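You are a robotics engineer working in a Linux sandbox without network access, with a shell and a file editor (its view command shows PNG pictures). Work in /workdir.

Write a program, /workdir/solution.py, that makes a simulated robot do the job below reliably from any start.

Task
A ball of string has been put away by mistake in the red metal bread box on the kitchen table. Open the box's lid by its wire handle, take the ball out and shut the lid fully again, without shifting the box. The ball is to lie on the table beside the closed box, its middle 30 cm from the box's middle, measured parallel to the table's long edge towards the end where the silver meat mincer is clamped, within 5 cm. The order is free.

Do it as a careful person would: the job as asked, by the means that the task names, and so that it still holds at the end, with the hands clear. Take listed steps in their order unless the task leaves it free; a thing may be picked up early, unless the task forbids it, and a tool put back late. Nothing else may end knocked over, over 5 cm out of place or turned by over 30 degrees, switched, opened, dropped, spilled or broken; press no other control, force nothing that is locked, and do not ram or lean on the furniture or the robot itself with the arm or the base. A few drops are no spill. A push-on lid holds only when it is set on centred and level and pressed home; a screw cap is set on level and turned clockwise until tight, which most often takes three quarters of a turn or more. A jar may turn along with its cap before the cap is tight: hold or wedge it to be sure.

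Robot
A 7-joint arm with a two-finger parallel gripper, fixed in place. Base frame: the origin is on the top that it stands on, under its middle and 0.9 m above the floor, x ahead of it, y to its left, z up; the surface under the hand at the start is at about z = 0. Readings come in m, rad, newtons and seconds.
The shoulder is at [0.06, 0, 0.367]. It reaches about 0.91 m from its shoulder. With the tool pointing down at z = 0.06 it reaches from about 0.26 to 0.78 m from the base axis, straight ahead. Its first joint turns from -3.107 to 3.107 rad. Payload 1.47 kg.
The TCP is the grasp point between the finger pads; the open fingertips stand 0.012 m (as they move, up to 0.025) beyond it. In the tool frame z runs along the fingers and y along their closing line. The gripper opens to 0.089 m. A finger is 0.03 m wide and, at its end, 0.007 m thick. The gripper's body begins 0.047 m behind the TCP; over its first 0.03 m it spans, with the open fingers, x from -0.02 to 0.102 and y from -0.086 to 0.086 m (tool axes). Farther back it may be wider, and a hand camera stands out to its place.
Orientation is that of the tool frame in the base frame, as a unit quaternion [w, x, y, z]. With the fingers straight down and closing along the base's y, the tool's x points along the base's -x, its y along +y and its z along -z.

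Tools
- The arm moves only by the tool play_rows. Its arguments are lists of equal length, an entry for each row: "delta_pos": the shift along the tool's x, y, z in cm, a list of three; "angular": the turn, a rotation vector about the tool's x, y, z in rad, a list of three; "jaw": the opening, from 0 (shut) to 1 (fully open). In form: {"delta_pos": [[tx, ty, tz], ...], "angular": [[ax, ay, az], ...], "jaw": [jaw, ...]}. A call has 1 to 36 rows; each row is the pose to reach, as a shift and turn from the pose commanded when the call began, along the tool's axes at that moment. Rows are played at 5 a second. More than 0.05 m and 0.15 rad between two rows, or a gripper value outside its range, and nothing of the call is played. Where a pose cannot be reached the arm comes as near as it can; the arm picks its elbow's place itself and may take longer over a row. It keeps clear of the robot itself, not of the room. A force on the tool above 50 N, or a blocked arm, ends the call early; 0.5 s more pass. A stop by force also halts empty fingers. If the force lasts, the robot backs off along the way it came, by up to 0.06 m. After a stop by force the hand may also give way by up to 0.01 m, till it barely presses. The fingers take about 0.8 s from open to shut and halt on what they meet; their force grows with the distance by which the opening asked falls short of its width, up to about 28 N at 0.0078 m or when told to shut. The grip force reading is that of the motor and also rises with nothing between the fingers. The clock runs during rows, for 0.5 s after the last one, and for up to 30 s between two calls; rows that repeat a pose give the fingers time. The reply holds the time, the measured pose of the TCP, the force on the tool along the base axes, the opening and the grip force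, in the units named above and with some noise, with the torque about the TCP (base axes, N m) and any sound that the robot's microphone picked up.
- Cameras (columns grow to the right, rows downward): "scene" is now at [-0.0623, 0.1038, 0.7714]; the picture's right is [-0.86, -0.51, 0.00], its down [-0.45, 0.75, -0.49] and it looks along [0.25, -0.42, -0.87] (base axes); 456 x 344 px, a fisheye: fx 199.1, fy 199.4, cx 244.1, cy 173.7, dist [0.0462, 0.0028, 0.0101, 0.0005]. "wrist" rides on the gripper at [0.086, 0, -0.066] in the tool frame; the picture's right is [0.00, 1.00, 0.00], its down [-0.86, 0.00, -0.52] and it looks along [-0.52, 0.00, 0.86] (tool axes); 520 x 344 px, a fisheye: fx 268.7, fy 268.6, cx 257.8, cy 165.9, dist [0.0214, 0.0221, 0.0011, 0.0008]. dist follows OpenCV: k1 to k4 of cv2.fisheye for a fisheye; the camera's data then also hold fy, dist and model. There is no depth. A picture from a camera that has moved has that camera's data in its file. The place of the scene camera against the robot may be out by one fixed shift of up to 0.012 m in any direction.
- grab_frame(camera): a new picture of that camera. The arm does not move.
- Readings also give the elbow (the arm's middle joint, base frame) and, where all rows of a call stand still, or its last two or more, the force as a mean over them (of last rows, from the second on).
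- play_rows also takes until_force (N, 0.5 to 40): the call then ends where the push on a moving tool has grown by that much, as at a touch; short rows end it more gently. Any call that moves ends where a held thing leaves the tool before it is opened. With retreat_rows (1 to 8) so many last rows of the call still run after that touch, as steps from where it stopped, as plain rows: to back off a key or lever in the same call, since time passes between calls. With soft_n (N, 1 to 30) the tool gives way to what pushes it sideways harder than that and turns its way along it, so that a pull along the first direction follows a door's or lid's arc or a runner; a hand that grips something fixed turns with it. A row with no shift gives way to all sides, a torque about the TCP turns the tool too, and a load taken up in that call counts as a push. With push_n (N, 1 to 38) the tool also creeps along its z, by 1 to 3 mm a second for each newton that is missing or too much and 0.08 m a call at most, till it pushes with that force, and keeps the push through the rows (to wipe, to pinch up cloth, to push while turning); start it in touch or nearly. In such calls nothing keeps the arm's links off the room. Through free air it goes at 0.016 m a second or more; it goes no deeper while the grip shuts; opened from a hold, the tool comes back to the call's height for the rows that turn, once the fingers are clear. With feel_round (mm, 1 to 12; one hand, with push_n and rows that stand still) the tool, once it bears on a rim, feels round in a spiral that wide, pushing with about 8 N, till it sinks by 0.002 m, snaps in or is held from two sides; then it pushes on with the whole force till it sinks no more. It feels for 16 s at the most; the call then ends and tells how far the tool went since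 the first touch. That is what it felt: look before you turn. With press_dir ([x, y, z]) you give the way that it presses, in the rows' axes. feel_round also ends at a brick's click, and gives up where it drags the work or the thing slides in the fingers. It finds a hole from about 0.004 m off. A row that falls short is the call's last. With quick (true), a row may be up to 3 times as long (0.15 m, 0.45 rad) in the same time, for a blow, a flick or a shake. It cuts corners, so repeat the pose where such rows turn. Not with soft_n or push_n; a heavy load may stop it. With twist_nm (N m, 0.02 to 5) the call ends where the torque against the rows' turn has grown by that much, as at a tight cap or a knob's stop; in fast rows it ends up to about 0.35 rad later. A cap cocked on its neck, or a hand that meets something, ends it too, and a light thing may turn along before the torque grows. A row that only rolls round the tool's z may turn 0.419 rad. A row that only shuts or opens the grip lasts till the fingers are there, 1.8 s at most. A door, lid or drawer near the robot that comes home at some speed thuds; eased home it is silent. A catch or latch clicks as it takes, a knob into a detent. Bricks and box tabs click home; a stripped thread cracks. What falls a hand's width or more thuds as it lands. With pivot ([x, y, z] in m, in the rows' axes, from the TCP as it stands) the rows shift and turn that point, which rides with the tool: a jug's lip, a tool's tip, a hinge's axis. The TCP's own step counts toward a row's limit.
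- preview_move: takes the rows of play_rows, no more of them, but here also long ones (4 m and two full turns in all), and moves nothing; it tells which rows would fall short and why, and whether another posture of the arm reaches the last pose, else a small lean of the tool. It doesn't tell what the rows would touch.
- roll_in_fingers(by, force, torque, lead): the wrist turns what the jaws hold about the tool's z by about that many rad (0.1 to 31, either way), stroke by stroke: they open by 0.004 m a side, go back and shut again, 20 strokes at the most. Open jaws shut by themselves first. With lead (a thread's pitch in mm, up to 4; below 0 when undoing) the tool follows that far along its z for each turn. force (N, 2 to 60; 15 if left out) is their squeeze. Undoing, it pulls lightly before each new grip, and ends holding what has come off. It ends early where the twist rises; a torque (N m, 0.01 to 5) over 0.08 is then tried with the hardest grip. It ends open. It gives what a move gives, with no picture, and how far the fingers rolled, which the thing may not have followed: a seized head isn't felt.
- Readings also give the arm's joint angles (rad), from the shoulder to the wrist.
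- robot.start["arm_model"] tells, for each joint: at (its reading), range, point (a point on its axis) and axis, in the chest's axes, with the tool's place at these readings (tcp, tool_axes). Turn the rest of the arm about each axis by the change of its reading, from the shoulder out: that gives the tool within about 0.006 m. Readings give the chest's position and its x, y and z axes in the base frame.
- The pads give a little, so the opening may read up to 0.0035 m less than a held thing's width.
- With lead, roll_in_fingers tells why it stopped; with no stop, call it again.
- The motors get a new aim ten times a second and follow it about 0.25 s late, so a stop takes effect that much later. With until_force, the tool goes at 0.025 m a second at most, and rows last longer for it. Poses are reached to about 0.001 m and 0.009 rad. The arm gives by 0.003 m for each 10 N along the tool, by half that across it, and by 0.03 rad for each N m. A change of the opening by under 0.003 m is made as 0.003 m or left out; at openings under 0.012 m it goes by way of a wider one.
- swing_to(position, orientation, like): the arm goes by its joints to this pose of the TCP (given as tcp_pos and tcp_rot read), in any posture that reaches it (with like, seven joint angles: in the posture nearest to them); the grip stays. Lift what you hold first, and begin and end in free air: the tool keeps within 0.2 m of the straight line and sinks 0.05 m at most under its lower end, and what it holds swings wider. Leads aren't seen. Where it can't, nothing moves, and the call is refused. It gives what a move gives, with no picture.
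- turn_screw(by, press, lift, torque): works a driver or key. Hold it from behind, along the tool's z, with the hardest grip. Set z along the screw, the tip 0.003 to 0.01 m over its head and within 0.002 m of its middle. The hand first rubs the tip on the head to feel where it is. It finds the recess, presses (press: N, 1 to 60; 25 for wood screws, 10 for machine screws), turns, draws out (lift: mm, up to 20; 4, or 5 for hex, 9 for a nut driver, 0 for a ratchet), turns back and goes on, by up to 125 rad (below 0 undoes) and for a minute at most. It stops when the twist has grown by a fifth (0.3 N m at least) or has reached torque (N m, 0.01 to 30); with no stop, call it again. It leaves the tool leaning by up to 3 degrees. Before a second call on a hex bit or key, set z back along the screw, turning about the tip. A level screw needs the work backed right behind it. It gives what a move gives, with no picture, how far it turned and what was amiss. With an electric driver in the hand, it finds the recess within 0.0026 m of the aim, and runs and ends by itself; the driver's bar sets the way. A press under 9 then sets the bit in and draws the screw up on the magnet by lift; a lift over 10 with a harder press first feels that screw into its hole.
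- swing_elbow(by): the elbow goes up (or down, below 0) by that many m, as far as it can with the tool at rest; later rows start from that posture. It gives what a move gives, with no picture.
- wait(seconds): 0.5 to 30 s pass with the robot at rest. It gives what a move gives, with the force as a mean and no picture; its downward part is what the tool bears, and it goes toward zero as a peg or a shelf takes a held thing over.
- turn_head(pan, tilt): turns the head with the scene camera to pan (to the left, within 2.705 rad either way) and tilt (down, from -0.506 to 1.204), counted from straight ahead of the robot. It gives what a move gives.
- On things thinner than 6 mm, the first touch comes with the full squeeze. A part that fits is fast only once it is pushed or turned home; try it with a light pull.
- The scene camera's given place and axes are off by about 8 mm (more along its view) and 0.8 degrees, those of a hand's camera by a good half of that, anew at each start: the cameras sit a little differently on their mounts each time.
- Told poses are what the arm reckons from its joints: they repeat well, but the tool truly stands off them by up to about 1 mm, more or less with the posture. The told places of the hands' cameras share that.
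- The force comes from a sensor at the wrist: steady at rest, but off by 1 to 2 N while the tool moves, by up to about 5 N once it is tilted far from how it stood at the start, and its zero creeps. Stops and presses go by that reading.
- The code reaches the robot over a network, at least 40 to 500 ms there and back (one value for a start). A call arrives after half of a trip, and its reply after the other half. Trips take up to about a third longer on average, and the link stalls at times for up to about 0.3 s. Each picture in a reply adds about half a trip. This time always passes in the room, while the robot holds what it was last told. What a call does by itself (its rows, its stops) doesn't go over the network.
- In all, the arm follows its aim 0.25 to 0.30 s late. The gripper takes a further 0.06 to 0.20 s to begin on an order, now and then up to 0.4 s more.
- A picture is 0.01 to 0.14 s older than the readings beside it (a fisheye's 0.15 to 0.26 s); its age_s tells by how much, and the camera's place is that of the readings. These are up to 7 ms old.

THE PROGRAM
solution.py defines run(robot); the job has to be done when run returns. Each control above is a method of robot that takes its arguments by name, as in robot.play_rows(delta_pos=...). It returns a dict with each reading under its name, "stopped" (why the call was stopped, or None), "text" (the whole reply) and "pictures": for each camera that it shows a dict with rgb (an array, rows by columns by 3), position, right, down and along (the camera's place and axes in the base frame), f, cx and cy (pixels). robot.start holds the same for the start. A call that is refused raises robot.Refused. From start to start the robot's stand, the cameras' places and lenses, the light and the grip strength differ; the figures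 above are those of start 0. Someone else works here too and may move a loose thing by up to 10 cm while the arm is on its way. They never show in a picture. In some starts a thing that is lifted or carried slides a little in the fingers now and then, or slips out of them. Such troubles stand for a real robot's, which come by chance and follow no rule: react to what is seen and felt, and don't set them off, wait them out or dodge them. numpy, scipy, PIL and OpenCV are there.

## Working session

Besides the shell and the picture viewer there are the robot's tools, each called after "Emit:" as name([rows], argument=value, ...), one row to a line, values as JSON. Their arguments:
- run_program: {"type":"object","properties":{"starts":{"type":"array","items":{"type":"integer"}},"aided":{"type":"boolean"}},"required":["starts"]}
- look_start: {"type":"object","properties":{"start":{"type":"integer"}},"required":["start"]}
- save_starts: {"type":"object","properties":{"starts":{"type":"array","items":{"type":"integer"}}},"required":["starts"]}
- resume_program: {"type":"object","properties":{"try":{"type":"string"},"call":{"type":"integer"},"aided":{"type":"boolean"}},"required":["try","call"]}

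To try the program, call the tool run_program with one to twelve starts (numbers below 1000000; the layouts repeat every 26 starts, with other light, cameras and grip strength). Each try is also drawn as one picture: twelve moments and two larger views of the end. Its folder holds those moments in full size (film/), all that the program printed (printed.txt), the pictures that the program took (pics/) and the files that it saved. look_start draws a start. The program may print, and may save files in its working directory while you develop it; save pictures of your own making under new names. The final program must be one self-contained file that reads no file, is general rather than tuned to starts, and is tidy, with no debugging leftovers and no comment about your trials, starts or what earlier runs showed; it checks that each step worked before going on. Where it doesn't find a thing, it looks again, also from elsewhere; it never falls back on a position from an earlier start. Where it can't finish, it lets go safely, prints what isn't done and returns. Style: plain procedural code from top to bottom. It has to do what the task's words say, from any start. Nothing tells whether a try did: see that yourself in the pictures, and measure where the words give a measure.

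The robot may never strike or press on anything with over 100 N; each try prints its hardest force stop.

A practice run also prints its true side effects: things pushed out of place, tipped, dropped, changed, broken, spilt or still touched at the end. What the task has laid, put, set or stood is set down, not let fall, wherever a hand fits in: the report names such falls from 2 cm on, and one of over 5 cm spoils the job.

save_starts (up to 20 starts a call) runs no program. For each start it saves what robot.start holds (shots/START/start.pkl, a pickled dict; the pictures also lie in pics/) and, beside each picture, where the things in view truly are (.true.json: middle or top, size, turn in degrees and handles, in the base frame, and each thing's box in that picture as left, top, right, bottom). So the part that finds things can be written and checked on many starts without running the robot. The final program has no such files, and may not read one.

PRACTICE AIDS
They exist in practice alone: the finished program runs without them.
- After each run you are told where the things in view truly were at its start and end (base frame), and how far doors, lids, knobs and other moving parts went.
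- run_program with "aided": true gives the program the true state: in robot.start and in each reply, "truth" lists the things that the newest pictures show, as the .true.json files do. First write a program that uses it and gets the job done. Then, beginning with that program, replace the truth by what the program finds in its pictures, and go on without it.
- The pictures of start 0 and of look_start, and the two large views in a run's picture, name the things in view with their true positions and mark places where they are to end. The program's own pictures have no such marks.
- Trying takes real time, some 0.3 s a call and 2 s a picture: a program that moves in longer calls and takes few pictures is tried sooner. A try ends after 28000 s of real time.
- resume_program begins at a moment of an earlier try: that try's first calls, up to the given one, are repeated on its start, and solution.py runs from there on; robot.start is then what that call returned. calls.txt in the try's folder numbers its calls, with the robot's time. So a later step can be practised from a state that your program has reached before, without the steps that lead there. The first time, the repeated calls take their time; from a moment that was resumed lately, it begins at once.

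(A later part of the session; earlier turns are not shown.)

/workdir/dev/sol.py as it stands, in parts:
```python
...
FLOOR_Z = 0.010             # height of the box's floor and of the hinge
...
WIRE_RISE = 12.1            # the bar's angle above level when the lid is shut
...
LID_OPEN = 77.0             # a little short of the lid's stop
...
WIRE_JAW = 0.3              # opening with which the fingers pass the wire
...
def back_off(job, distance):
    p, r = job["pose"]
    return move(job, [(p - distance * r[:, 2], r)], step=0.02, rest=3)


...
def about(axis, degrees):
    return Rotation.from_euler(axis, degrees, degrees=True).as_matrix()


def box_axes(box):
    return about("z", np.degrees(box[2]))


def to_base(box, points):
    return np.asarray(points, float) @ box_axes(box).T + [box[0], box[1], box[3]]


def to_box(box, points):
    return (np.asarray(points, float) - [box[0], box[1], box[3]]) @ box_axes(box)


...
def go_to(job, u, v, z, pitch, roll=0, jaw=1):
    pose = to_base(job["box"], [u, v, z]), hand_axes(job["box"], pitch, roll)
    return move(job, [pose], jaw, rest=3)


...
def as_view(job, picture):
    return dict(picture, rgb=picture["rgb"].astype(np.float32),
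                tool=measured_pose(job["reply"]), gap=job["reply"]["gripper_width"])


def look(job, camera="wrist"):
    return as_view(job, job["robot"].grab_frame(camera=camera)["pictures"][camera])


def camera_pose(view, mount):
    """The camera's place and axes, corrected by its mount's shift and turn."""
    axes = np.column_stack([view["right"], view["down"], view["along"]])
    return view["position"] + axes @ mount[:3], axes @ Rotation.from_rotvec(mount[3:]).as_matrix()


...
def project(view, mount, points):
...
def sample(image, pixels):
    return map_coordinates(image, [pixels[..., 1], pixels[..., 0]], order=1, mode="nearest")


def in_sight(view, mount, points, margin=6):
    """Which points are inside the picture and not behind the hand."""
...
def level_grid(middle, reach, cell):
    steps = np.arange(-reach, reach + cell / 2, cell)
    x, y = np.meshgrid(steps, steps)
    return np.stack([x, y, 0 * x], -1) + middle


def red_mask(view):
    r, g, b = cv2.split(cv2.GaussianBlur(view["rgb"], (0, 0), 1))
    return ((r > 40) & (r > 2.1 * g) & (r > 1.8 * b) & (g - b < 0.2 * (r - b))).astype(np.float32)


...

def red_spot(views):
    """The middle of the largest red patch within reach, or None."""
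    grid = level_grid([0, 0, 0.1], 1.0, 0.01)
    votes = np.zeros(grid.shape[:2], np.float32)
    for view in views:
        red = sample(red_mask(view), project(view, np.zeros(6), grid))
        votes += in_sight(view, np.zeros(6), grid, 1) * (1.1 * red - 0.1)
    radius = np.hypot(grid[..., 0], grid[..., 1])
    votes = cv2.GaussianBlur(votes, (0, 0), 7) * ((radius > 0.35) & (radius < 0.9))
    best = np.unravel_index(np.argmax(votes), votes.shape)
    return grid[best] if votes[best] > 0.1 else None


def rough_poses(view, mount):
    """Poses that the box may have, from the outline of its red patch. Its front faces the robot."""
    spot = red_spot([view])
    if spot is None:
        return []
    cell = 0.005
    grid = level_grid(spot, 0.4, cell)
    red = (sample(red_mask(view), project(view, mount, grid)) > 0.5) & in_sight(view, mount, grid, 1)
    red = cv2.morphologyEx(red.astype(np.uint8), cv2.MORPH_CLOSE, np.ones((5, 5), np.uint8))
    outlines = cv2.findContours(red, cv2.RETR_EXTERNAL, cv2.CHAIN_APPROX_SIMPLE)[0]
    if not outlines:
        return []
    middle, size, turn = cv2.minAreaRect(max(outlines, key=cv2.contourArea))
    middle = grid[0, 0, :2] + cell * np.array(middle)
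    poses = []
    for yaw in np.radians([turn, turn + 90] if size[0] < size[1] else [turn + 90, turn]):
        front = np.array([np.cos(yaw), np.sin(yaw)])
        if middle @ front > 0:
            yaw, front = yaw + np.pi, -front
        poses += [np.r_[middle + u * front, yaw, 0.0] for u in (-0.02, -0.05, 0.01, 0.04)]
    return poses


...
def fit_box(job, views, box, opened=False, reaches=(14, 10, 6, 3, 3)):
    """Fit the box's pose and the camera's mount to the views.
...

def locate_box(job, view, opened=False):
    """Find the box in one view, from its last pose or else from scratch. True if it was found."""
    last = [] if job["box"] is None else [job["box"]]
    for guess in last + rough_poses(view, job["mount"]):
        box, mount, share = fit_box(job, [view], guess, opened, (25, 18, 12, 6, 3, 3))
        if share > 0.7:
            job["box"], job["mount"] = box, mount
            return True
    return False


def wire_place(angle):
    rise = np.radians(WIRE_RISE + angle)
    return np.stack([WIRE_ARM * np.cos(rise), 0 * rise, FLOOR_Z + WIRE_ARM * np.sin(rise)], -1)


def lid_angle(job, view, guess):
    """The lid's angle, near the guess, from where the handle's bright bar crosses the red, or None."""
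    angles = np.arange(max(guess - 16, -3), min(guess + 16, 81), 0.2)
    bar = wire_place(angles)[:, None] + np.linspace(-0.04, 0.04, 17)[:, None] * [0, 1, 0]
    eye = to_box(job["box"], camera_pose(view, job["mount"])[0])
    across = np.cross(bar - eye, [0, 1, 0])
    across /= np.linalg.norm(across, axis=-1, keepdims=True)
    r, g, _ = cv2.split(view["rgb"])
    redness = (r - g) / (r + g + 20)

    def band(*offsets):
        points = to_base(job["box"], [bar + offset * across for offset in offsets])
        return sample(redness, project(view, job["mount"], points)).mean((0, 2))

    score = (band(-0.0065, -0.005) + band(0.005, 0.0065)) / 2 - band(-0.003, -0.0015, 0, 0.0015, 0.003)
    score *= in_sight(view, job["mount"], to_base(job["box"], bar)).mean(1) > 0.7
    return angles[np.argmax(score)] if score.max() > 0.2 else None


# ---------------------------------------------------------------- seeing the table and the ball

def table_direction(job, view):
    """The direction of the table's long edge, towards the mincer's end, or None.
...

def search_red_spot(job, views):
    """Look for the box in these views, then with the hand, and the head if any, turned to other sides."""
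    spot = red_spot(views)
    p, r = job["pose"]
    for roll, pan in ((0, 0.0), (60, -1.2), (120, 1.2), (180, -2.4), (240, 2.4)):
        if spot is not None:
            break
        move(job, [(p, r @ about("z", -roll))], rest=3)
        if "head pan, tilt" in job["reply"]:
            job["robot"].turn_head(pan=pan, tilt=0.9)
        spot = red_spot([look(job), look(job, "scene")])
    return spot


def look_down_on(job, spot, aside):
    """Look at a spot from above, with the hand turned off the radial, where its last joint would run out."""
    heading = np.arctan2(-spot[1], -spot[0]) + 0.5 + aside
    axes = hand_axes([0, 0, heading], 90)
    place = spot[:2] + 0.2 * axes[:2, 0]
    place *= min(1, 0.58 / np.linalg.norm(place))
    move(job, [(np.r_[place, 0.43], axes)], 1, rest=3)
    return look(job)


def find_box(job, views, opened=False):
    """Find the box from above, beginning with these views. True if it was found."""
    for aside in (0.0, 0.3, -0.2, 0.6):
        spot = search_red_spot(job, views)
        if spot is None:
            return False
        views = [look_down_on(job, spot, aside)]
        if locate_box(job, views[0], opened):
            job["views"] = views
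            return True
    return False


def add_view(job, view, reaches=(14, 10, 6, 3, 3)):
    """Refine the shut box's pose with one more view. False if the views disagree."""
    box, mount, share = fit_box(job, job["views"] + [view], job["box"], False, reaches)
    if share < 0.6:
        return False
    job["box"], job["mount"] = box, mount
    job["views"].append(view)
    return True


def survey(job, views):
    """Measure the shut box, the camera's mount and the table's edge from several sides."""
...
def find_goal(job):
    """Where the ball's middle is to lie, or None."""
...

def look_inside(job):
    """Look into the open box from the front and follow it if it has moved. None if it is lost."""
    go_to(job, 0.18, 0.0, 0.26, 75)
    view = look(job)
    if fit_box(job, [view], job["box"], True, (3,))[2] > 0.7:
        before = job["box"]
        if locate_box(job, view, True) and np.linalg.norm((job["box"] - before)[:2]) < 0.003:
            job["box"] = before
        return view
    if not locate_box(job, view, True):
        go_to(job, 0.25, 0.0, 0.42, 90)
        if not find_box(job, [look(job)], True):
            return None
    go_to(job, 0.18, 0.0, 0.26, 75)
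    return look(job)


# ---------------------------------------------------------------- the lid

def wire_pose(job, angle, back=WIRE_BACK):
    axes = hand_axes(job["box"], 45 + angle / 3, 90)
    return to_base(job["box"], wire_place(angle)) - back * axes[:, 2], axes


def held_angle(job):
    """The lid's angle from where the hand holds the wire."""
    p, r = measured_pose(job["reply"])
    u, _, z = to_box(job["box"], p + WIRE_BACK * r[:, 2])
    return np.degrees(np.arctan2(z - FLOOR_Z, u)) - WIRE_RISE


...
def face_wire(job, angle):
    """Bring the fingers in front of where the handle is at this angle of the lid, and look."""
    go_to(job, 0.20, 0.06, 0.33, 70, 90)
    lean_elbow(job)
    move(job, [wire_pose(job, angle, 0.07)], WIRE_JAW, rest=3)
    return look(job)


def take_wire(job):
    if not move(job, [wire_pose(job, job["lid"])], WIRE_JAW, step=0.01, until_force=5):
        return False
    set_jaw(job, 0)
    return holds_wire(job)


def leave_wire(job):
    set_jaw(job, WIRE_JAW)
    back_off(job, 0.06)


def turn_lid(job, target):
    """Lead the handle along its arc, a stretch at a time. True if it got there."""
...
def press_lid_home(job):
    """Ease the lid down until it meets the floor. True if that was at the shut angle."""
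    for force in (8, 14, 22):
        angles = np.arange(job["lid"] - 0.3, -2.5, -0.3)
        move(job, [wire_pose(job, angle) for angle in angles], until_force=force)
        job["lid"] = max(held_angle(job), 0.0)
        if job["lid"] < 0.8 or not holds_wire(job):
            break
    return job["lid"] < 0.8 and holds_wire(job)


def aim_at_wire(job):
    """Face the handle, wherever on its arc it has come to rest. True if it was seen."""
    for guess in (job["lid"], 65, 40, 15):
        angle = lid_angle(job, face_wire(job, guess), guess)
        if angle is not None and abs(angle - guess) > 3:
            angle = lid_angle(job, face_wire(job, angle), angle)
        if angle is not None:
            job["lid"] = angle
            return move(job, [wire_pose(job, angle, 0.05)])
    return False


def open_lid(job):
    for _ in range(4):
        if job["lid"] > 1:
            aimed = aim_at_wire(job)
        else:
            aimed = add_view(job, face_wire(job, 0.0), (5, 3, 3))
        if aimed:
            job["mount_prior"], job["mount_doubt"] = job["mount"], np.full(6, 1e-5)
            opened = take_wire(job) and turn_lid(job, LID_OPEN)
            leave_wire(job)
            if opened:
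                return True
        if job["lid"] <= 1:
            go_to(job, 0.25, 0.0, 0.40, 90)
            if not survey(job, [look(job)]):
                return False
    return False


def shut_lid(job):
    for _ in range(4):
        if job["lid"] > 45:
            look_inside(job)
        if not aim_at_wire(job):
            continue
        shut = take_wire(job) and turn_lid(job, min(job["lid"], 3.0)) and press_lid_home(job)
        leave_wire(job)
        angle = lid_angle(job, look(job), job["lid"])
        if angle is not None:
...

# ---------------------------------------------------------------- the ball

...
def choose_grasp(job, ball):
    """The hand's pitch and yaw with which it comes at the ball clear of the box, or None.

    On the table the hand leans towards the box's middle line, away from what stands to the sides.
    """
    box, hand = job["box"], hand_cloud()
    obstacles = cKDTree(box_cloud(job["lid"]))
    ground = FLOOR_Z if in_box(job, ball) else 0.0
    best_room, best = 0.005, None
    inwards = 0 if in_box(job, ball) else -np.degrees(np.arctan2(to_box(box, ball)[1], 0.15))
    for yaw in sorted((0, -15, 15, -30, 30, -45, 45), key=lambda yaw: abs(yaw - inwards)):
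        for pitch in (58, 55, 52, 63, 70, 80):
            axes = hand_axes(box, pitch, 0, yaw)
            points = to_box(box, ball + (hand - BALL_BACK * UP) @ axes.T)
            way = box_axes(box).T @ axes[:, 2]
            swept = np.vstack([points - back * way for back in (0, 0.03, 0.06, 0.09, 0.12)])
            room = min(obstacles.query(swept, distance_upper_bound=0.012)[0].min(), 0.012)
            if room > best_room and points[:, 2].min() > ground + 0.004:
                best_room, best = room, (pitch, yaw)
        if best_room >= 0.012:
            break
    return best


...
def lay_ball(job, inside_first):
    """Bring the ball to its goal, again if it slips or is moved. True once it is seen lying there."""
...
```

```bash
cd /workdir/dev && python - <<'E'
s=open('sol.py').read()
def rep(a,b):
    global s
    assert s.count(a)==1,(a,s.count(a))
    s=s.replace(a,b)
def sub(a,b,new):
    global s
    i=s.index(a); j=s.index(b,i); s=s[:i]+new+s[j:]
sub('def locate_box','def wire_place','''def locate_box(job, view):
    """Find the box, shut or open, in one view, from its last pose or from scratch. True if it was found."""
    last = [] if job["box"] is None else [job["box"]]
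    fits = []
    for guess in last + rough_poses(view, job["mount"]):
        fits += [fit_box(job, [view], guess, opened, (25, 18, 12, 6, 3, 3)) for opened in (False, True)
                 if job["lid"] > 0 or not opened]
        fits.sort(key=lambda fit: -fit[2])
        if fits[0][2] > 0.9:
            break
    if not fits or fits[0][2] < 0.75:
        return False
    job["box"], job["mount"], _ = fits[0]
    return True


''')
sub('def lid_angle','# ---------------------------------------------------------------- seeing the table','''def lid_angle(job, view, guess):
    """The lid's angle, near the guess, from where the handle's steel bar crosses the red, or None."""
    angles = np.arange(max(guess - 14, -2), min(guess + 14, 80), 0.2)
    bar = wire_place(angles)[:, None] + np.linspace(-0.04, 0.04, 17)[:, None] * [0, 1, 0]
    eye = to_box(job["box"], camera_pose(view, job["mount"])[0])
    across = np.cross(bar - eye, [0, 1, 0])
    across /= np.linalg.norm(across, axis=-1, keepdims=True)
    seen = in_sight(view, job["mount"], to_base(job["box"], bar))
    r, g, _ = cv2.split(view["rgb"])

    def redness(*offsets):
        pixels = project(view, job["mount"], to_base(job["box"], [bar + offset * across for offset in offsets]))
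        return np.sum(sample((r - g) / (r + g + 20), pixels).mean(0) * seen, 1) / seen.sum(1).clip(1)

    paler, redder = np.sort([redness(-0.0065, -0.005), redness(0.005, 0.0065)], 0)
    steel = redness(-0.003, -0.0015, 0, 0.0015, 0.003)
    score = (0.75 * paler + 0.25 * redder - steel) / (np.abs(steel) + 0.15) * (seen.mean(1) > 0.4)
    return max(angles[np.argmax(score)], 0.0) if score.max() > 0.45 else None


''')
rep('def find_box(job, views, opened=False):','def find_box(job, views):')
rep('locate_box(job, views[0], opened)','locate_box(job, views[0])')
sub('def look_inside','# ---------------------------------------------------------------- the lid','''def look_inside(job):
    """Look into the open box from the front, following it if it has moved. None if it is lost."""
    for _ in range(3):
        go_to(job, 0.18, 0.0, 0.26, 75)
        view, before = look(job), job["box"]
        if not locate_box(job, view):
            go_to(job, 0.25, 0.0, 0.42, 90)
            if not find_box(job, [look(job)]):
                return None
        elif np.linalg.norm((job["box"] - before)[:2]) < 0.007 and abs(job["box"][2] - before[2]) < 0.03:
            job["box"] = before
            return view
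    return None


''')
rep('''    move(job, [wire_pose(job, angle, 0.07)], WIRE_JAW, rest=3)
    return look(job)
''','''    if not move(job, [wire_pose(job, angle, 0.07)], WIRE_JAW, rest=3, until_force=8):
        back_off(job, 0.05)
    return look(job)
''')
sub('def aim_at_wire','# ---------------------------------------------------------------- the ball','''def aim_at_wire(job):
    """Face the handle, wherever on its arc it has come to rest; if it is not seen, where it was left."""
    for guess in (job["lid"], 0, 25, 50, 75):
        angle = lid_angle(job, face_wire(job, guess), guess)
        if angle is not None and abs(angle - guess) > 3:
            angle = lid_angle(job, face_wire(job, angle), angle)
        if angle is not None:
            job["lid"] = angle
            break
    else:
        face_wire(job, job["lid"])
    move(job, [wire_pose(job, job["lid"], 0.05)])


def open_lid(job):
    """Open the lid by its handle. True once it stands open."""
    for _ in range(4):
        if job["lid"] > 1:
            aim_at_wire(job)
        if job["lid"] > 1 or add_view(job, face_wire(job, 0.0), (5, 3, 3)):
            job["mount_prior"], job["mount_doubt"] = job["mount"], np.full(6, 1e-5)
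            opened = take_wire(job) and turn_lid(job, LID_OPEN)
            leave_wire(job)
            if opened:
                return True
        if job["lid"] <= 1:
            go_to(job, 0.25, 0.0, 0.40, 90)
            if not survey(job, [look(job)]):
                return False
    return False


def shut_lid(job):
    """Shut the lid by its handle. True once it was felt to be home and is not seen to stand off."""
    for _ in range(4):
        look_inside(job)
        aim_at_wire(job)
        shut = take_wire(job) and turn_lid(job, min(job["lid"], 3.0)) and press_lid_home(job)
        leave_wire(job)
        angle = lid_angle(job, look(job), job["lid"])
        if angle is not None:
            job["lid"] = angle
        if shut and job["lid"] < 1:
            return True
    return False


''')
rep('np.arctan2(to_box(box, ball)[1], 0.15)','np.arctan2(to_box(box, ball)[1], 0.25)')
open('sol.py','w').write(s)
E
cat > scen2.py <<'E'


def _tr(job, tag):
    r = job['robot'].grab_frame(camera='wrist')
    t = {x['name']: x for x in r.get('truth', [])}
    b = t.get('string ball'); l = t.get('bread bin lid')
    print(tag, 'ball', None if b is None else np.round(to_box(job['box'], b['centre']), 3), 'lid', l and l['now'], 'believed %.1f' % job['lid'], 'box err', l and np.round((job['box'][:2] - l['pivot'][:2]) * 1e3, 1), 't', job['reply']['time'])
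    print('#####', tag, file=_T)

def _stale(job, u, v, a):
    job['box'] = job['box'] + np.r_[box_axes(job['box'])[:2, :2] @ [u, v], a, 0]

_move0 = move
_SLIP = [None]
def move(job, poses, jaw=None, step=0.03, rest=0, **options):
    if _SLIP[0] is not None and step == 0.012:
        share = _SLIP[0]; _SLIP[0] = None
        p0, r0 = job['pose']; p, r = poses[0]
        _move0(job, [(p0 + share * (p - p0), r0)], step=0.012)
        p1 = job['pose'][0]
        _move0(job, [(p1 + 0.03 * (p - p0) / np.linalg.norm(p - p0), r0)], 1, step=0.012)
        return False
    return _move0(job, poses, jaw, step, rest, **options)

def do_job(job):
    views = [as_view(job, picture) for picture in job["robot"].start["pictures"].values()]
    p, r = job["pose"]
    move(job, [(np.array([0.93 * p[0], 0.93 * p[1], max(p[2], 0.43)]), r)], 1)
    survey(job, views); find_goal(job)
    kk = min((29, 36, 40), key=lambda x: abs(x - job['box'][0] * 100))
    _stale(job, *{29: (0.03, -0.08, 0.1), 36: (-0.07, 0.0, 0), 40: (0.05, -0.05, -0.1)}[kk])
    _tr(job, 'stale open %s' % open_lid(job))
    _stale(job, *{29: (0.06, -0.06, -0.1), 36: (0.0, -0.09, 0.1), 40: (0.08, 0.0, 0)}[kk])
    _SLIP[0] = {29: 0.2, 36: 0.75, 40: 0.95}[kk]
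    _tr(job, 'slip laid %s' % lay_ball(job, True))
    left, believed = {29: (45, 77), 36: (4, 30), 40: (25, 40)}[kk]
    aim_at_wire(job); take_wire(job); turn_lid(job, left); leave_wire(job)
    _tr(job, 'left at %d' % left)
    job['lid'] = believed
    if kk != 29: _tr(job, 'reopen %s' % open_lid(job))
    if kk == 40: _stale(job, 0.03, -0.08, 0.1)
    _tr(job, 'shut %s' % shut_lid(job))
    go_to(job, 0.33, 0.0, 0.28, 90)
    _tr(job, 'end')
    return []
E
cat sol.py wrap.py scen2.py > ../solution.py
```

```text
(no output)
```

Emit:
run_program(starts=[0,21,16], aided=true)

```text
start 0: the program ran to its end; ended at 312 s after 119 calls; force stops 0; side effects: none; picture: runs/011_start0/film.png
truly, at the start (base frame, m): bread bin lid middle [0.215, -0.569, 0.116], turned to -0.0 degrees (shut 0.0, open 78.0); kitchen table middle [-0.174, -0.205, -0.45], turned -135.0 degrees
truly, at the end (base frame, m): bread bin lid middle [0.215, -0.569, 0.116], turned to -0.0 degrees (shut 0.0, open 78.0); string ball middle [0.053, -0.397, 0.026], turned -135.0 degrees; kitchen table middle [-0.174, -0.205, -0.45], turned -135.0 degrees; samovar tap middle [-0.097, -0.479, 0.178], turned to 0.0 degrees (shut 0.0, open 90.0); samovar lid middle [-0.191, -0.573, 0.319], turned 135.0 degrees; electric samovar middle [-0.165, -0.547, 0.15], turned 135.0 degrees; samovar switch middle [-0.126, -0.637, 0.042], turned to -12.0 degrees (shut -12.0, open 12.0); bread bin middle [0.262, -0.616, 0.093], turned -135.0 degrees; coffee mill crank middle [-0.29, -0.276, 0.181], turned to -0.0 degrees (shut 0.0, open 360.0); coffee bean glass middle [-0.17, -0.198, 0.053], turned -135.0 degrees; coffee mill middle [-0.254, -0.311, 0.075], turned 135.0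 degrees; coffee mill drawer middle [-0.249, -0.306, 0.026], slid to -0.0 (shut 0.0, open 0.082); lighter trigger middle [-0.345, -0.418, 0.38], slid to -0.0 (shut 0.0, open 0.007); piezo gas lighter middle [-0.379, -0.411, 0.38], turned 135.0 degrees
truly, parts that move: bread bin lid turns from 0 (shut) to 78 (open) degrees: -0 at the start, -0 to 77.1 on the way, -0 at the end; samovar tap turns from 0 (shut) to 90 (open) degrees: 0 at the start, 0 to 0 on the way, 0 at the end; samovar switch turns from -12 (shut) to 12 (open) degrees: -12 at the start, -12 to -12 on the way, -12 at the end; coffee mill drawer slides from 0 (shut) to 82 (open) mm: -0 at the start, -0 to -0 on the way, -0 at the end; clock pendulum turns from -20 (shut) to 20 (open) degrees: 0 at the start, 0 to 0 on the way, 0 at the end; coffee mill crank turns from 0 (shut) to 360 (open) degrees: -0 at the start, -0 to -0 on the way, -0 at the end; lighter trigger slides from 0 (shut) to 7 (open) mm: -0 at the start, -0 to -0 on the way, -0 at the end
stale open True ball [ 0.035 -0.002  0.036] lid 77.0 believed 77.0 box err [-1.4 -1.4] t 95.7
slip laid True ball [ 0.349 -0.002  0.026] lid 77.0 believed 77.0 box err [2.6 0.1] t 175.7
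left at 45 ball [ 0.349 -0.002  0.026] lid 45.7 believed 45.0 box err [2.6 0.1] t 208.9
shut True ball [ 0.349 -0.002  0.026] lid -0.0 believed 0.0 box err [2.6 0.1] t 304.8
end ball [ 0.349 -0.002  0.026] lid -0.0 believed 0.0 box err [2.6 0.1] t 310.9
Done: the ball lies at its place and the lid is shut.

start 21: the program ran to its end; ended at 317 s after 129 calls; force stops 0; side effects: none; picture: runs/011_start21/film.png
truly, at the start (base frame, m): bread bin lid middle [0.286, -0.569, 0.116], turned to -0.0 degrees (shut 0.0, open 78.0); kitchen table middle [-0.104, -0.205, -0.45], turned -135.0 degrees; samovar lid middle [-0.12, -0.573, 0.319], turned 135.0 degrees; samovar tap middle [-0.027, -0.479, 0.178], turned to 0.0 degrees (shut 0.0, open 90.0); piezo gas lighter middle [-0.308, -0.411, 0.38], turned 135.0 degrees; electric samovar middle [-0.095, -0.547, 0.15], turned 135.0 degrees; coffee mill crank middle [-0.219, -0.276, 0.181], turned to -0.0 degrees (shut 0.0, open 360.0); coffee mill middle [-0.184, -0.311, 0.075], turned 135.0 degrees; electric samovar plug middle [-0.097, -0.818, 0.12], turned 135.0 degrees; coffee bean glass middle [-0.099, -0.198, 0.053], turned -135.0 degrees; yellow wrapped sweet middle [-0.314, -0.45, 0.011], turned -137.0 degrees; nutcracker lever middle [-0.287, -0.174, 0.163], turned to 0.2 degrees (shut 0.0, open 66.0); flour canister middle [-0.307, -0.481, 0.735], turned 140.0 degrees
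truly, at the end (base frame, m): 
truly, parts that move: bread bin lid turns from 0 (shut) to 78 (open) degrees: -0 at the start, -0 to 77.1 on the way, 77.1 at the end; samovar tap turns from 0 (shut) to 90 (open) degrees: 0 at the start, 0 to 0 on the way, 0 at the end; coffee mill crank turns from 0 (shut) to 360 (open) degrees: -0 at the start, -0 to -0 on the way, -0 at the end; nutcracker lever turns from 0 (shut) to 66 (open) degrees: 0.2 at the start, 0.2 to 0.2 on the way, 0.2 at the end; samovar switch turns from -12 (shut) to 12 (open) degrees: -12 at the start, -12 to -12 on the way, -12 at the end; clock pendulum turns from -20 (shut) to 20 (open) degrees: 0 at the start, 0 to 0 on the way, 0 at the end; coffee mill drawer slides from 0 (shut) to 82 (open) mm: -0 at the start, -0 to -0 on the way, -0 at the end
stale open True ball [ 0.035 -0.001  0.035] lid 77.1 believed 77.0 box err [-0.2 -0.5] t 87.8
slip laid True ball None lid None believed 77.0 box err None t 157.2
left at 4 ball None lid None believed 4.0 box err None t 195.5
reopen True ball None lid None believed 77.0 box err None t 264.7
shut True ball None lid None believed 0.0 box err None t 311.1
end ball None lid None believed 0.0 box err None t 316.7
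Done: the ball lies at its place and the lid is shut.

start 16: the program ran to its end; ended at 315 s after 128 calls; force stops 0; side effects: none; picture: runs/011_start16/film.png
truly, at the start (base frame, m): bread bin lid middle [0.322, -0.604, 0.116], turned to -0.0 degrees (shut 0.0, open 78.0); kitchen table middle [-0.068, -0.241, -0.45], turned -135.0 degrees; samovar lid middle [-0.085, -0.608, 0.319], turned 135.0 degrees; samovar tap middle [0.009, -0.515, 0.178], turned to 0.0 degrees (shut 0.0, open 90.0); piezo gas lighter middle [-0.273, -0.446, 0.38], turned 135.0 degrees; lighter trigger middle [-0.239, -0.453, 0.38], slid to -0.0 (shut 0.0, open 0.007); electric samovar middle [-0.059, -0.583, 0.15], turned 135.0 degrees; coffee mill crank middle [-0.184, -0.311, 0.181], turned to -0.0 degrees (shut 0.0, open 360.0); coffee mill middle [-0.148, -0.347, 0.075], turned 135.0 degrees
truly, at the end (base frame, m): bread bin lid middle [0.322, -0.604, 0.116], turned to -0.0 degrees (shut 0.0, open 78.0); string ball middle [0.151, -0.432, 0.03], turned -132.0 degrees; kitchen table middle [-0.068, -0.241, -0.45], turned -135.0 degrees; samovar tap middle [0.009, -0.515, 0.178], turned to 0.0 degrees (shut 0.0, open 90.0); samovar lid middle [-0.085, -0.608, 0.319], turned 135.0 degrees; electric samovar middle [-0.059, -0.583, 0.15], turned 135.0 degrees; samovar switch middle [-0.02, -0.672, 0.042], turned to -12.0 degrees (shut -12.0, open 12.0); bread bin middle [0.369, -0.651, 0.093], turned -135.0 degrees; coffee mill crank middle [-0.184, -0.311, 0.181], turned to -0.0 degrees (shut 0.0, open 360.0); coffee bean glass middle [-0.064, -0.233, 0.053], turned -135.0 degrees; coffee mill middle [-0.148, -0.347, 0.075], turned 135.0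 degrees; coffee mill drawer middle [-0.143, -0.341, 0.026], slid to -0.0 (shut 0.0, open 0.082); lighter trigger middle [-0.239, -0.453, 0.38], slid to -0.0 (shut 0.0, open 0.007); piezo gas lighter middle [-0.273, -0.446, 0.38], turned 135.0 degrees
truly, parts that move: bread bin lid turns from 0 (shut) to 78 (open) degrees: -0 at the start, -0 to 77.3 on the way, -0 at the end; samovar tap turns from 0 (shut) to 90 (open) degrees: 0 at the start, 0 to 0 on the way, 0 at the end; lighter trigger slides from 0 (shut) to 7 (open) mm: -0 at the start, -0 to -0 on the way, -0 at the end; coffee mill crank turns from 0 (shut) to 360 (open) degrees: -0 at the start, -0 to -0 on the way, -0 at the end; samovar switch turns from -12 (shut) to 12 (open) degrees: -12 at the start, -12 to -12 on the way, -12 at the end; coffee mill drawer slides from 0 (shut) to 82 (open) mm: -0 at the start, -0 to -0 on the way, -0 at the end
stale open True ball [ 0.035 -0.001  0.036] lid 76.9 believed 77.0 box err [-1.3 -1.5] t 90.9
slip laid True ball [ 0.354 -0.003  0.03 ] lid 77.0 believed 77.0 box err [-0.3 -2. ] t 163.1
left at 25 ball [ 0.354 -0.003  0.03 ] lid 25.2 believed 25.0 box err [-0.3 -2. ] t 198.6
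reopen True ball [ 0.354 -0.003  0.03 ] lid 77.2 believed 77.0 box err [-0.3 -2. ] t 257.8
shut True ball [ 0.355 -0.002  0.031] lid -0.0 believed 0.0 box err [ 0.4 -2.1] t 308.5
end ball [ 0.355 -0.002  0.031] lid -0.0 believed 0.0 box err [ 0.4 -2.1] t 314.3
Done: the ball lies at its place and the lid is shut.
```

```bash
cd /workdir; f() { grep -v "find_goal\|look \[\|fit_box" | sed -E 's/ +/ /g; s/ lid [0-9.-]+ cpu.*//; s/\{.*\}//; s/ q \[[^]]*\]//; s/the force on the tool changed.*/TOUCH/' | cut -c1-150; }; awk '/##### reopen/{n++} n==1' runs/011_start21/trace.txt | f; ls runs/011_start21 runs/011_start21/film; tail -3 runs/011_start21/calls.txt | cut -c1-200
```

```text
##### reopen True
shut_lid []
 look_inside []
 move True t 269.5 uvz [0.18 0. 0.26] F [0.3, -0.2, -0.1] w 0.0887 
 look_inside -> view24
 aim_at_wire []
 move True t 274.4 uvz [0.2 0.06 0.329] F [0.3, 0.1, 0.1] w 0.0887 
 lean_elbow None t 275.6 uvz [0.2 0.06 0.329] F [0.4, 0.2, 0.4] w 0.0887 
 move True t 284.7 uvz [ 0.027 -0. 0.281] F [0.1, 0.2, 0.0] w 0.0267 
 lid_angle [view25,77.000] -> 77.200
 move True t 286.4 uvz [0.019 0. 0.263] F [0.3, -0.3, 0.3] w 0.0267 
 aim_at_wire -> None
 take_wire []
 move True t 288.9 uvz [ 0.006 -0. 0.227] F [-0.1, 0.5, 0.2] w 0.0267 
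 move True t 290.4 uvz [ 0.006 -0. 0.227] F [-0.2, 0.3, 0.2] w 0.0081 
 take_wire -> True
 turn_lid [3.000]
 move True t 293.7 uvz [ 0.073 -0. 0.215] F [2.3, -2.7, 0.9] w 0.0081 
 move True t 297.0 uvz [0.136 0. 0.181] F [-0.1, -0.2, 0.6] w 0.0081 
 move True t 300.4 uvz [0.182 0.001 0.13 ] F [-1.2, -1.5, -0.2] w 0.0081 
 move True t 303.4 uvz [0.207 0.001 0.073] F [-0.6, -1.3, 0.2] w 0.0077 
 turn_lid -> True
 press_lid_home []
 move False t 307.4 uvz [0.21 0.001 0.061] F [-0.5, -0.4, 0.5] w 0.0081 stopped in row 16: TOUCH
 press_lid_home -> True
 move True t 308.9 uvz [ 0.21 -0. 0.061] F [0.3, 0.4, 0.1] w 0.0264 
 move True t 311.1 uvz [ 0.253 -0.001 0.103] F [0.9, 0.0, -0.1] w 0.0264 
 lid_angle [view26,0.000] -> 0.000
shut_lid -> True
##### shut True
move True t 316.7 uvz [0.329 0.001 0.28 ] F [0.5, 0.4, 0.1] w 0.0887 
##### end
runs/011_start21:
calls.txt
film
film.png
log.pkl
pics
printed.txt
solution.py
trace.txt

runs/011_start21/film:
00_0s.png
01_20s.png
02_42s.png
03_69s.png
04_88s.png
05_106s.png
06_139s.png
07_164s.png
08_195s.png
09_240s.png
10_285s.png
11_317s.png
127 311.9 s grab_frame
128 316.7 s play_rows
129 317.1 s grab_frame
```

View /workdir/runs/011_start21/film.png

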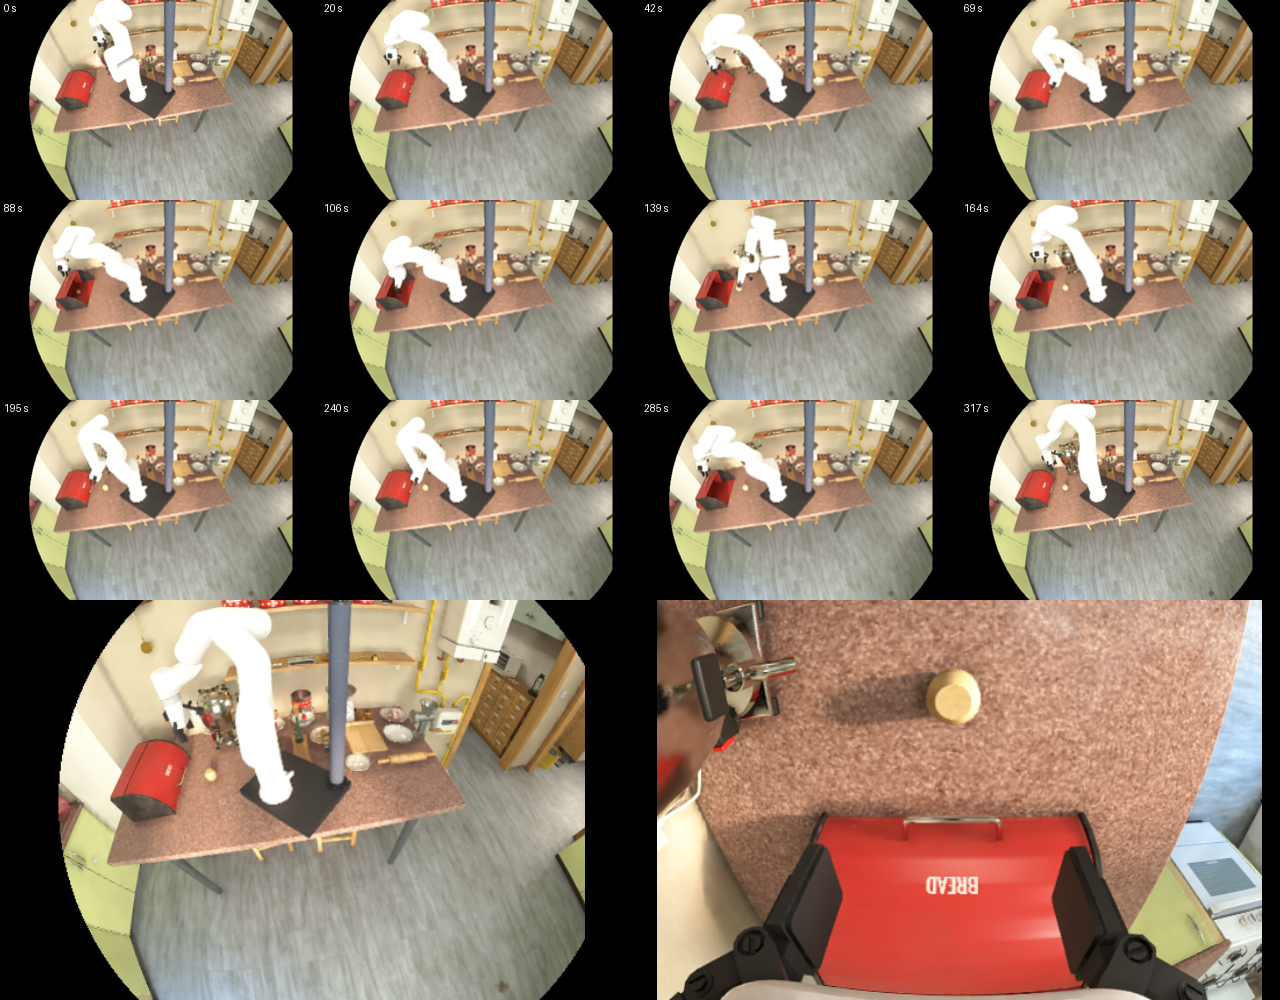

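```bash
cd /workdir/dev && python - <<'E'
s=open('sol.py').read()
def rep(a,b):
    global s
    assert s.count(a)==1,(a,s.count(a))
    s=s.replace(a,b)
def sub(a,b,new):
    global s
    i=s.index(a); j=s.index(b,i); s=s[:i]+new+s[j:]
sub('def red_spot','def rough_poses','''def red_spot(views):
    """The middle of the largest red patch within reach, or None."""
    grid = level_grid([0, 0, 0.1], 1.0, 0.01)
    red = np.max([sample(red_mask(view), project(view, np.zeros(6), grid)) * in_sight(view, np.zeros(6), grid, 1)
                  for view in views], 0)
    radius = np.hypot(grid[..., 0], grid[..., 1])
    cover = cv2.GaussianBlur(red, (0, 0), 7) * ((radius > 0.35) & (radius < 0.9))
    best = np.unravel_index(np.argmax(cover), cover.shape)
    return grid[best] if cover[best] > 0.15 else None


''')
sub('def search_red_spot','def look_down_on','''def look_round(job):
    """Views to all sides: the hand turns on the spot, and so does the head if there is one."""
    p, r = job["pose"]
    way = -1 if job["reply"]["joint angles"][6] > 0 else 1
    poses = [(p, r @ about("z", way * turn)) for turn in (0, 60, 120, 180)]
    views = []
    for pose, pan in zip(poses, (0.0, -1.3, 1.3, 2.6)):
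        move(job, [pose], rest=3)
        if "head pan, tilt" in job["reply"]:
            job["robot"].turn_head(pan=pan, tilt=0.9)
        views += [look(job), look(job, "scene")]
    move(job, poses[::-1])
    return views


''')
sub('def find_box','def add_view','''def find_box(job, views):
    """Find the box from above, beginning with these views. True if it was found."""
    for attempt, aside in enumerate((0.0, 0.3, -0.2, 0.6)):
        spot = red_spot(views)
        if spot is None or attempt == 2:
            spot = red_spot(look_round(job))
        if spot is None:
            return False
        views = [look_down_on(job, spot, aside)]
        if locate_box(job, views[0]):
            job["views"] = views
            return True
    return False


''')
rep('return np.degrees(np.arctan2(z - FLOOR_Z, u)) - WIRE_RISE','return max(np.degrees(np.arctan2(z - FLOOR_Z, u)) - WIRE_RISE, 0.0)')
rep('job["lid"] = max(held_angle(job), 0.0)','job["lid"] = held_angle(job)')
open('sol.py','w').write(s)
E
cat > t7.py <<'E'
import pickle,glob,json,os,numpy as np,sol
o=[]
for d in sorted(glob.glob('/workdir/shots/*'),key=lambda d:int(d.split('/')[-1])):
    s=pickle.load(open(d+'/start.pkl','rb'));job={'reply':s}
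    lid=[t for c in('scene','wrist') for t in json.load(open(f'{d}/pics/000_{c}.true.json'))['things'] if t['name']=='bread bin lid']
    V=[sol.as_view(job,p) for p in s['pictures'].values()];x=sol.red_spot(V)
    e='?' if not lid else '-' if x is None else '%d'%(100*np.linalg.norm(x[:2]-np.array(lid[0]['pivot'][:2])-.044*np.array([-.707,.707])))
    o.append(f"{d.split('/')[-1]}:{e}"+('' if lid else str(x))+('h' if 'head pan, tilt' in s else '')+' %.2f,%.2f,%.2f j7=%.1f'%(*s['tcp_pos'],s['joint angles'][6]))
print(' | '.join(o))
E
cat > scen3.py <<'E'


_rs = red_spot; _N = [0]
def red_spot(views):
    _N[0] += 1
    out = None if _N[0] == 1 else _rs(views)
    if _N[0] < 3: print('spot', len(views), out)
    return out

def do_job(job):
    views = [as_view(job, picture) for picture in job["robot"].start["pictures"].values()]
    p, r = job["pose"]
    move(job, [(np.array([0.93 * p[0], 0.93 * p[1], max(p[2], 0.43)]), r)], 1)
    print(survey(job, views), job['box'])
    for stand in [(0.25, -0.10, 0.40, 90), (0.30, -0.18, 0.36, 90), (0.40, -0.08, 0.40, 90), (0.25, -0.12, 0.38, 90), (0.24, -0.05, 0.18, 60), (0.33, 0.0, 0.28, 90)]:
        ok = go_to(job, *stand); d = table_direction(job, look(job))
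        print(ok, None if d is None else round(np.degrees(np.arctan2(d[1], d[0])), 1), end='; ')
    return ['search test only']
E
cat sol.py wrap.py scen3.py > ../solution.py
```

```text
(no output)
```

Emit:
run_program(starts=[0,16], aided=true)

```text
start 0: the program ran to its end; ended at 76 s after 38 calls; force stops 0; side effects: none; picture: runs/012_start0/film.png
truly, at the start (base frame, m): bread bin lid middle [0.215, -0.569, 0.116], turned to -0.0 degrees (shut 0.0, open 78.0); kitchen table middle [-0.174, -0.205, -0.45], turned -135.0 degrees
truly, at the end (base frame, m): bread bin lid middle [0.215, -0.569, 0.116], turned to -0.0 degrees (shut 0.0, open 78.0); kitchen table middle [-0.174, -0.205, -0.45], turned -135.0 degrees; samovar tap middle [-0.097, -0.479, 0.178], turned to 0.0 degrees (shut 0.0, open 90.0); electric samovar middle [-0.165, -0.547, 0.15], turned 135.0 degrees; samovar switch middle [-0.126, -0.637, 0.042], turned to -12.0 degrees (shut -12.0, open 12.0); bread bin middle [0.262, -0.616, 0.093], turned -135.0 degrees; coffee mill crank middle [-0.29, -0.276, 0.181], turned to -0.0 degrees (shut 0.0, open 360.0); coffee bean glass middle [-0.17, -0.198, 0.053], turned -135.0 degrees; coffee mill middle [-0.254, -0.311, 0.075], turned 135.0 degrees; coffee mill drawer middle [-0.249, -0.306, 0.026], slid to -0.0 (shut 0.0, open 0.082); piezo gas lighter middle [-0.379, -0.411, 0.38], turned 135.0 degrees
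truly, parts that move: bread bin lid turns from 0 (shut) to 78 (open) degrees: -0 at the start, -0 to -0 on the way, -0 at the end; samovar tap turns from 0 (shut) to 90 (open) degrees: 0 at the start, 0 to 0 on the way, 0 at the end; samovar switch turns from -12 (shut) to 12 (open) degrees: -12 at the start, -12 to -12 on the way, -12 at the end; coffee mill crank turns from 0 (shut) to 360 (open) degrees: -0 at the start, -0 to -0 on the way, -0 at the end; coffee mill drawer slides from 0 (shut) to 82 (open) mm: -0 at the start, -0 to -0 on the way, -0 at the end
spot 2 None
spot 8 [ 0.29 -0.65  0.1 ]
True [ 0.2931 -0.6479  2.3519 -0.0003]
True 134.8; True 134.8; True 134.5; True 135.0; True 136.8; True 135.3; Not done: search test only

start 16: the program ran to its end; ended at 61 s after 34 calls; force stops 0; side effects: none; picture: runs/012_start16/film.png
truly, at the start (base frame, m): bread bin lid middle [0.322, -0.604, 0.116], turned to -0.0 degrees (shut 0.0, open 78.0); kitchen table middle [-0.068, -0.241, -0.45], turned -135.0 degrees; samovar lid middle [-0.085, -0.608, 0.319], turned 135.0 degrees; samovar tap middle [0.009, -0.515, 0.178], turned to 0.0 degrees (shut 0.0, open 90.0); piezo gas lighter middle [-0.273, -0.446, 0.38], turned 135.0 degrees; lighter trigger middle [-0.239, -0.453, 0.38], slid to -0.0 (shut 0.0, open 0.007); electric samovar middle [-0.059, -0.583, 0.15], turned 135.0 degrees; coffee mill crank middle [-0.184, -0.311, 0.181], turned to -0.0 degrees (shut 0.0, open 360.0); coffee mill middle [-0.148, -0.347, 0.075], turned 135.0 degrees
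truly, at the end (base frame, m): bread bin lid middle [0.322, -0.604, 0.116], turned to -0.0 degrees (shut 0.0, open 78.0); kitchen table middle [-0.068, -0.241, -0.45], turned -135.0 degrees; samovar tap middle [0.009, -0.515, 0.178], turned to 0.0 degrees (shut 0.0, open 90.0); samovar lid middle [-0.085, -0.608, 0.319], turned 135.0 degrees; electric samovar middle [-0.059, -0.583, 0.15], turned 135.0 degrees; samovar switch middle [-0.02, -0.672, 0.042], turned to -12.0 degrees (shut -12.0, open 12.0); bread bin middle [0.369, -0.651, 0.093], turned -135.0 degrees; coffee mill crank middle [-0.184, -0.311, 0.181], turned to -0.0 degrees (shut 0.0, open 360.0); coffee bean glass middle [-0.064, -0.233, 0.053], turned -135.0 degrees; coffee mill middle [-0.148, -0.347, 0.075], turned 135.0 degrees; coffee mill drawer middle [-0.143, -0.341, 0.026], slid to -0.0 (shut 0.0, open 0.082); lighter trigger middle [-0.239, -0.453, 0.38], slid to -0.0 (shut 0.0, open 0.007); piezo gas lighter middle [-0.273, -0.446, 0.38], turned 135.0 degrees
truly, parts that move: bread bin lid turns from 0 (shut) to 78 (open) degrees: -0 at the start, -0 to -0 on the way, -0 at the end; samovar tap turns from 0 (shut) to 90 (open) degrees: 0 at the start, 0 to 0 on the way, 0 at the end; lighter trigger slides from 0 (shut) to 7 (open) mm: -0 at the start, -0 to -0 on the way, -0 at the end; coffee mill crank turns from 0 (shut) to 360 (open) degrees: -0 at the start, -0 to -0 on the way, -0 at the end; samovar switch turns from -12 (shut) to 12 (open) degrees: -12 at the start, -12 to -12 on the way, -12 at the end; coffee mill drawer slides from 0 (shut) to 82 (open) mm: -0 at the start, -0 to -0 on the way, -0 at the end
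spot 2 None
spot 8 [ 0.32 -0.7   0.1 ]
True [ 0.399  -0.6833  2.3549  0.    ]
True None; True 134.4; True None; True None; True None; True None; Not done: search test only
```

Emit:
save_starts(starts=[26,27,28,29,30,31,32,33,34,35,36,37,38,39,40,41,42,43,44,45])

```text
shots/26: start.pkl, pics/000_scene.true.json, pics/000_wrist.true.json
shots/27: start.pkl, pics/000_scene.true.json, pics/000_wrist.true.json
shots/28: start.pkl, pics/000_scene.true.json, pics/000_wrist.true.json
shots/29: start.pkl, pics/000_scene.true.json, pics/000_wrist.true.json
shots/30: start.pkl, pics/000_scene.true.json, pics/000_wrist.true.json
shots/31: start.pkl, pics/000_scene.true.json, pics/000_wrist.true.json
shots/32: start.pkl, pics/000_scene.true.json, pics/000_wrist.true.json
shots/33: start.pkl, pics/000_scene.true.json, pics/000_wrist.true.json
shots/34: start.pkl, pics/000_scene.true.json, pics/000_wrist.true.json
shots/35: start.pkl, pics/000_scene.true.json, pics/000_wrist.true.json
shots/36: start.pkl, pics/000_scene.true.json, pics/000_wrist.true.json
shots/37: start.pkl, pics/000_scene.true.json, pics/000_wrist.true.json
shots/38: start.pkl, pics/000_scene.true.json, pics/000_wrist.true.json
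shots/39: start.pkl, pics/000_scene.true.json, pics/000_wrist.true.json
shots/40: start.pkl, pics/000_scene.true.json, pics/000_wrist.true.json
shots/41: start.pkl, pics/000_scene.true.json, pics/000_wrist.true.json
shots/42: start.pkl, pics/000_scene.true.json, pics/000_wrist.true.json
shots/43: start.pkl, pics/000_scene.true.json, pics/000_wrist.true.json
shots/44: start.pkl, pics/000_scene.true.json, pics/000_wrist.true.json
shots/45: start.pkl, pics/000_scene.true.json, pics/000_wrist.true.json
```

```bash
cd /workdir/dev && python t7.py | sed 's/ [-0-9.]*,[-0-9.]*,[0-9.]* j7=[-0-9.]*//g' && cat > t8.py <<'E'
import pickle,glob,sys,numpy as np,cv2,sol
from sol import *
np.set_printoptions(precision=3,suppress=True,linewidth=200)
def td(job,view,k):
    box, mount, cell = job["box"], job["mount"], 0.005
    grid = level_grid([0.15, 0, 0], 0.65, cell)
    points = to_base(box, grid); pixels = project(view, mount, points)
    r, g, b = cv2.split(cv2.GaussianBlur(view["rgb"],(0,0),1) if k else view['rgb'])
    tone=[np.clip((r - g) / (r + g + b + 20), -0.03, 0.12),np.log((r+10)/(g+10)),np.log((r+10)/(b+10)),np.log((r+10)**2/(b+10)/(g+10))/2][k]
    warmth = cv2.GaussianBlur(sample(tone, pixels), (0, 0), 1.5)
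    behind_box = sample(cv2.dilate(red_mask(view), np.ones((31, 31), np.uint8)), pixels) > 0
    usable = in_sight(view, mount, points) & ~behind_box
    u, v = grid[usable][:, :2].T
    slope_v, slope_u = (slope[usable] for slope in np.gradient(warmth))
    T=np.arange(-45, 45, 0.5);S=[]
    for turn in np.radians(T):
        offset = v * np.cos(turn) - u * np.sin(turn)
        fall = -np.sign(offset) * (slope_v * np.cos(turn) - slope_u * np.sin(turn))
        if k: fall=np.clip(fall,-.04,.04)
        lines = np.bincount(((offset + 1.2) / cell).astype(int), fall)
        S.append(cell * np.convolve(lines, np.ones(3)).max())
    S=np.array(S);e=T+np.degrees(box[2])-135
    return e[S.argmax()],S.max(),S[np.abs(e)>12].max()
R=[]
for rn in sorted(glob.glob('/workdir/runs/00[78]_*')+glob.glob('/workdir/runs/012_*')):
    L=pickle.load(open(rn+'/log.pkl','rb'));job=L[-1]['job']
    for n in (range(4) if '012' not in rn else range(8,18)):
        v=dict(L[n]['view'],rgb=L[n]['view']['rgb'].astype(np.float32))
        R.append([n if '012' not in rn else 9,int(rn.split('start')[1])]+sum([list(td(job,v,k)) for k in range(4)],[]))
R=np.array(R);np.save('/tmp/R.npy',R)
for n in(0,1,2,3,9):
    x=R[R[:,0]==n]
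    print(n,len(x),' | '.join('bad %d err %.1f score %.3f..%.3f false<=%.3f ratio>=%.1f'%((np.abs(x[:,2+3*k])>3).sum(),np.abs(x[:,2+3*k]).max(),x[:,3+3*k].min(),x[:,3+3*k].max(),x[:,4+3*k].max(),(x[:,3+3*k]/x[:,4+3*k]).min()) for k in range(4)))
E
python t8.py
```

```text
0:7h | 1:10 | 2:5 | 3:1 | 4:18 | 5:5 | 6:16 | 7:14 | 8:7 | 9:2 | 10:4 | 11:3 | 12:2 | 13:20 | 14:3 | 15:4 | 16:7 | 17:8 | 18:0 | 19:1 | 20:11 | 21:9 | 22:7 | 23:1 | 24:18 | 25:19 | 26:13h | 27:7 | 28:4 | 29:5 | 30:3 | 31:11 | 32:4h | 33:8 | 34:1 | 35:5h | 36:3 | 37:9 | 38:10 | 39:0 | 40:6 | 41:10 | 42:7 | 43:8 | 44:3 | 45:7
0 15 bad 0 err 1.0 score 0.018..0.037 false<=0.010 ratio>=2.7 | bad 0 err 1.0 score 0.051..0.080 false<=0.023 ratio>=2.5 | bad 0 err 1.5 score 0.054..0.065 false<=0.031 ratio>=1.9 | bad 0 err 1.5 score 0.052..0.073 false<=0.027 ratio>=2.2
1 15 bad 0 err 1.1 score 0.010..0.024 false<=0.011 ratio>=2.2 | bad 0 err 2.5 score 0.034..0.041 false<=0.022 ratio>=1.7 | bad 6 err 4.6 score 0.035..0.042 false<=0.028 ratio>=1.4 | bad 2 err 3.6 score 0.034..0.042 false<=0.026 ratio>=1.5
2 15 bad 0 err 0.5 score 0.017..0.031 false<=0.009 ratio>=2.7 | bad 0 err 0.6 score 0.052..0.063 false<=0.021 ratio>=2.7 | bad 0 err 0.6 score 0.050..0.062 false<=0.036 ratio>=1.5 | bad 0 err 0.6 score 0.052..0.063 false<=0.031 ratio>=1.8
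3 15 bad 0 err 3.0 score 0.006..0.014 false<=0.009 ratio>=1.5 | bad 9 err 4.0 score 0.024..0.034 false<=0.022 ratio>=1.3 | bad 10 err 5.1 score 0.026..0.036 false<=0.026 ratio>=1.2 | bad 8 err 4.1 score 0.025..0.036 false<=0.025 ratio>=1.2
9 20 bad 0 err 2.8 score 0.007..0.031 false<=0.008 ratio>=1.5 | bad 0 err 2.8 score 0.023..0.063 false<=0.024 ratio>=1.4 | bad 3 err 44.4 score 0.026..0.060 false<=0.039 ratio>=1.0 | bad 2 err 44.4 score 0.025..0.061 false<=0.036 ratio>=1.0
```

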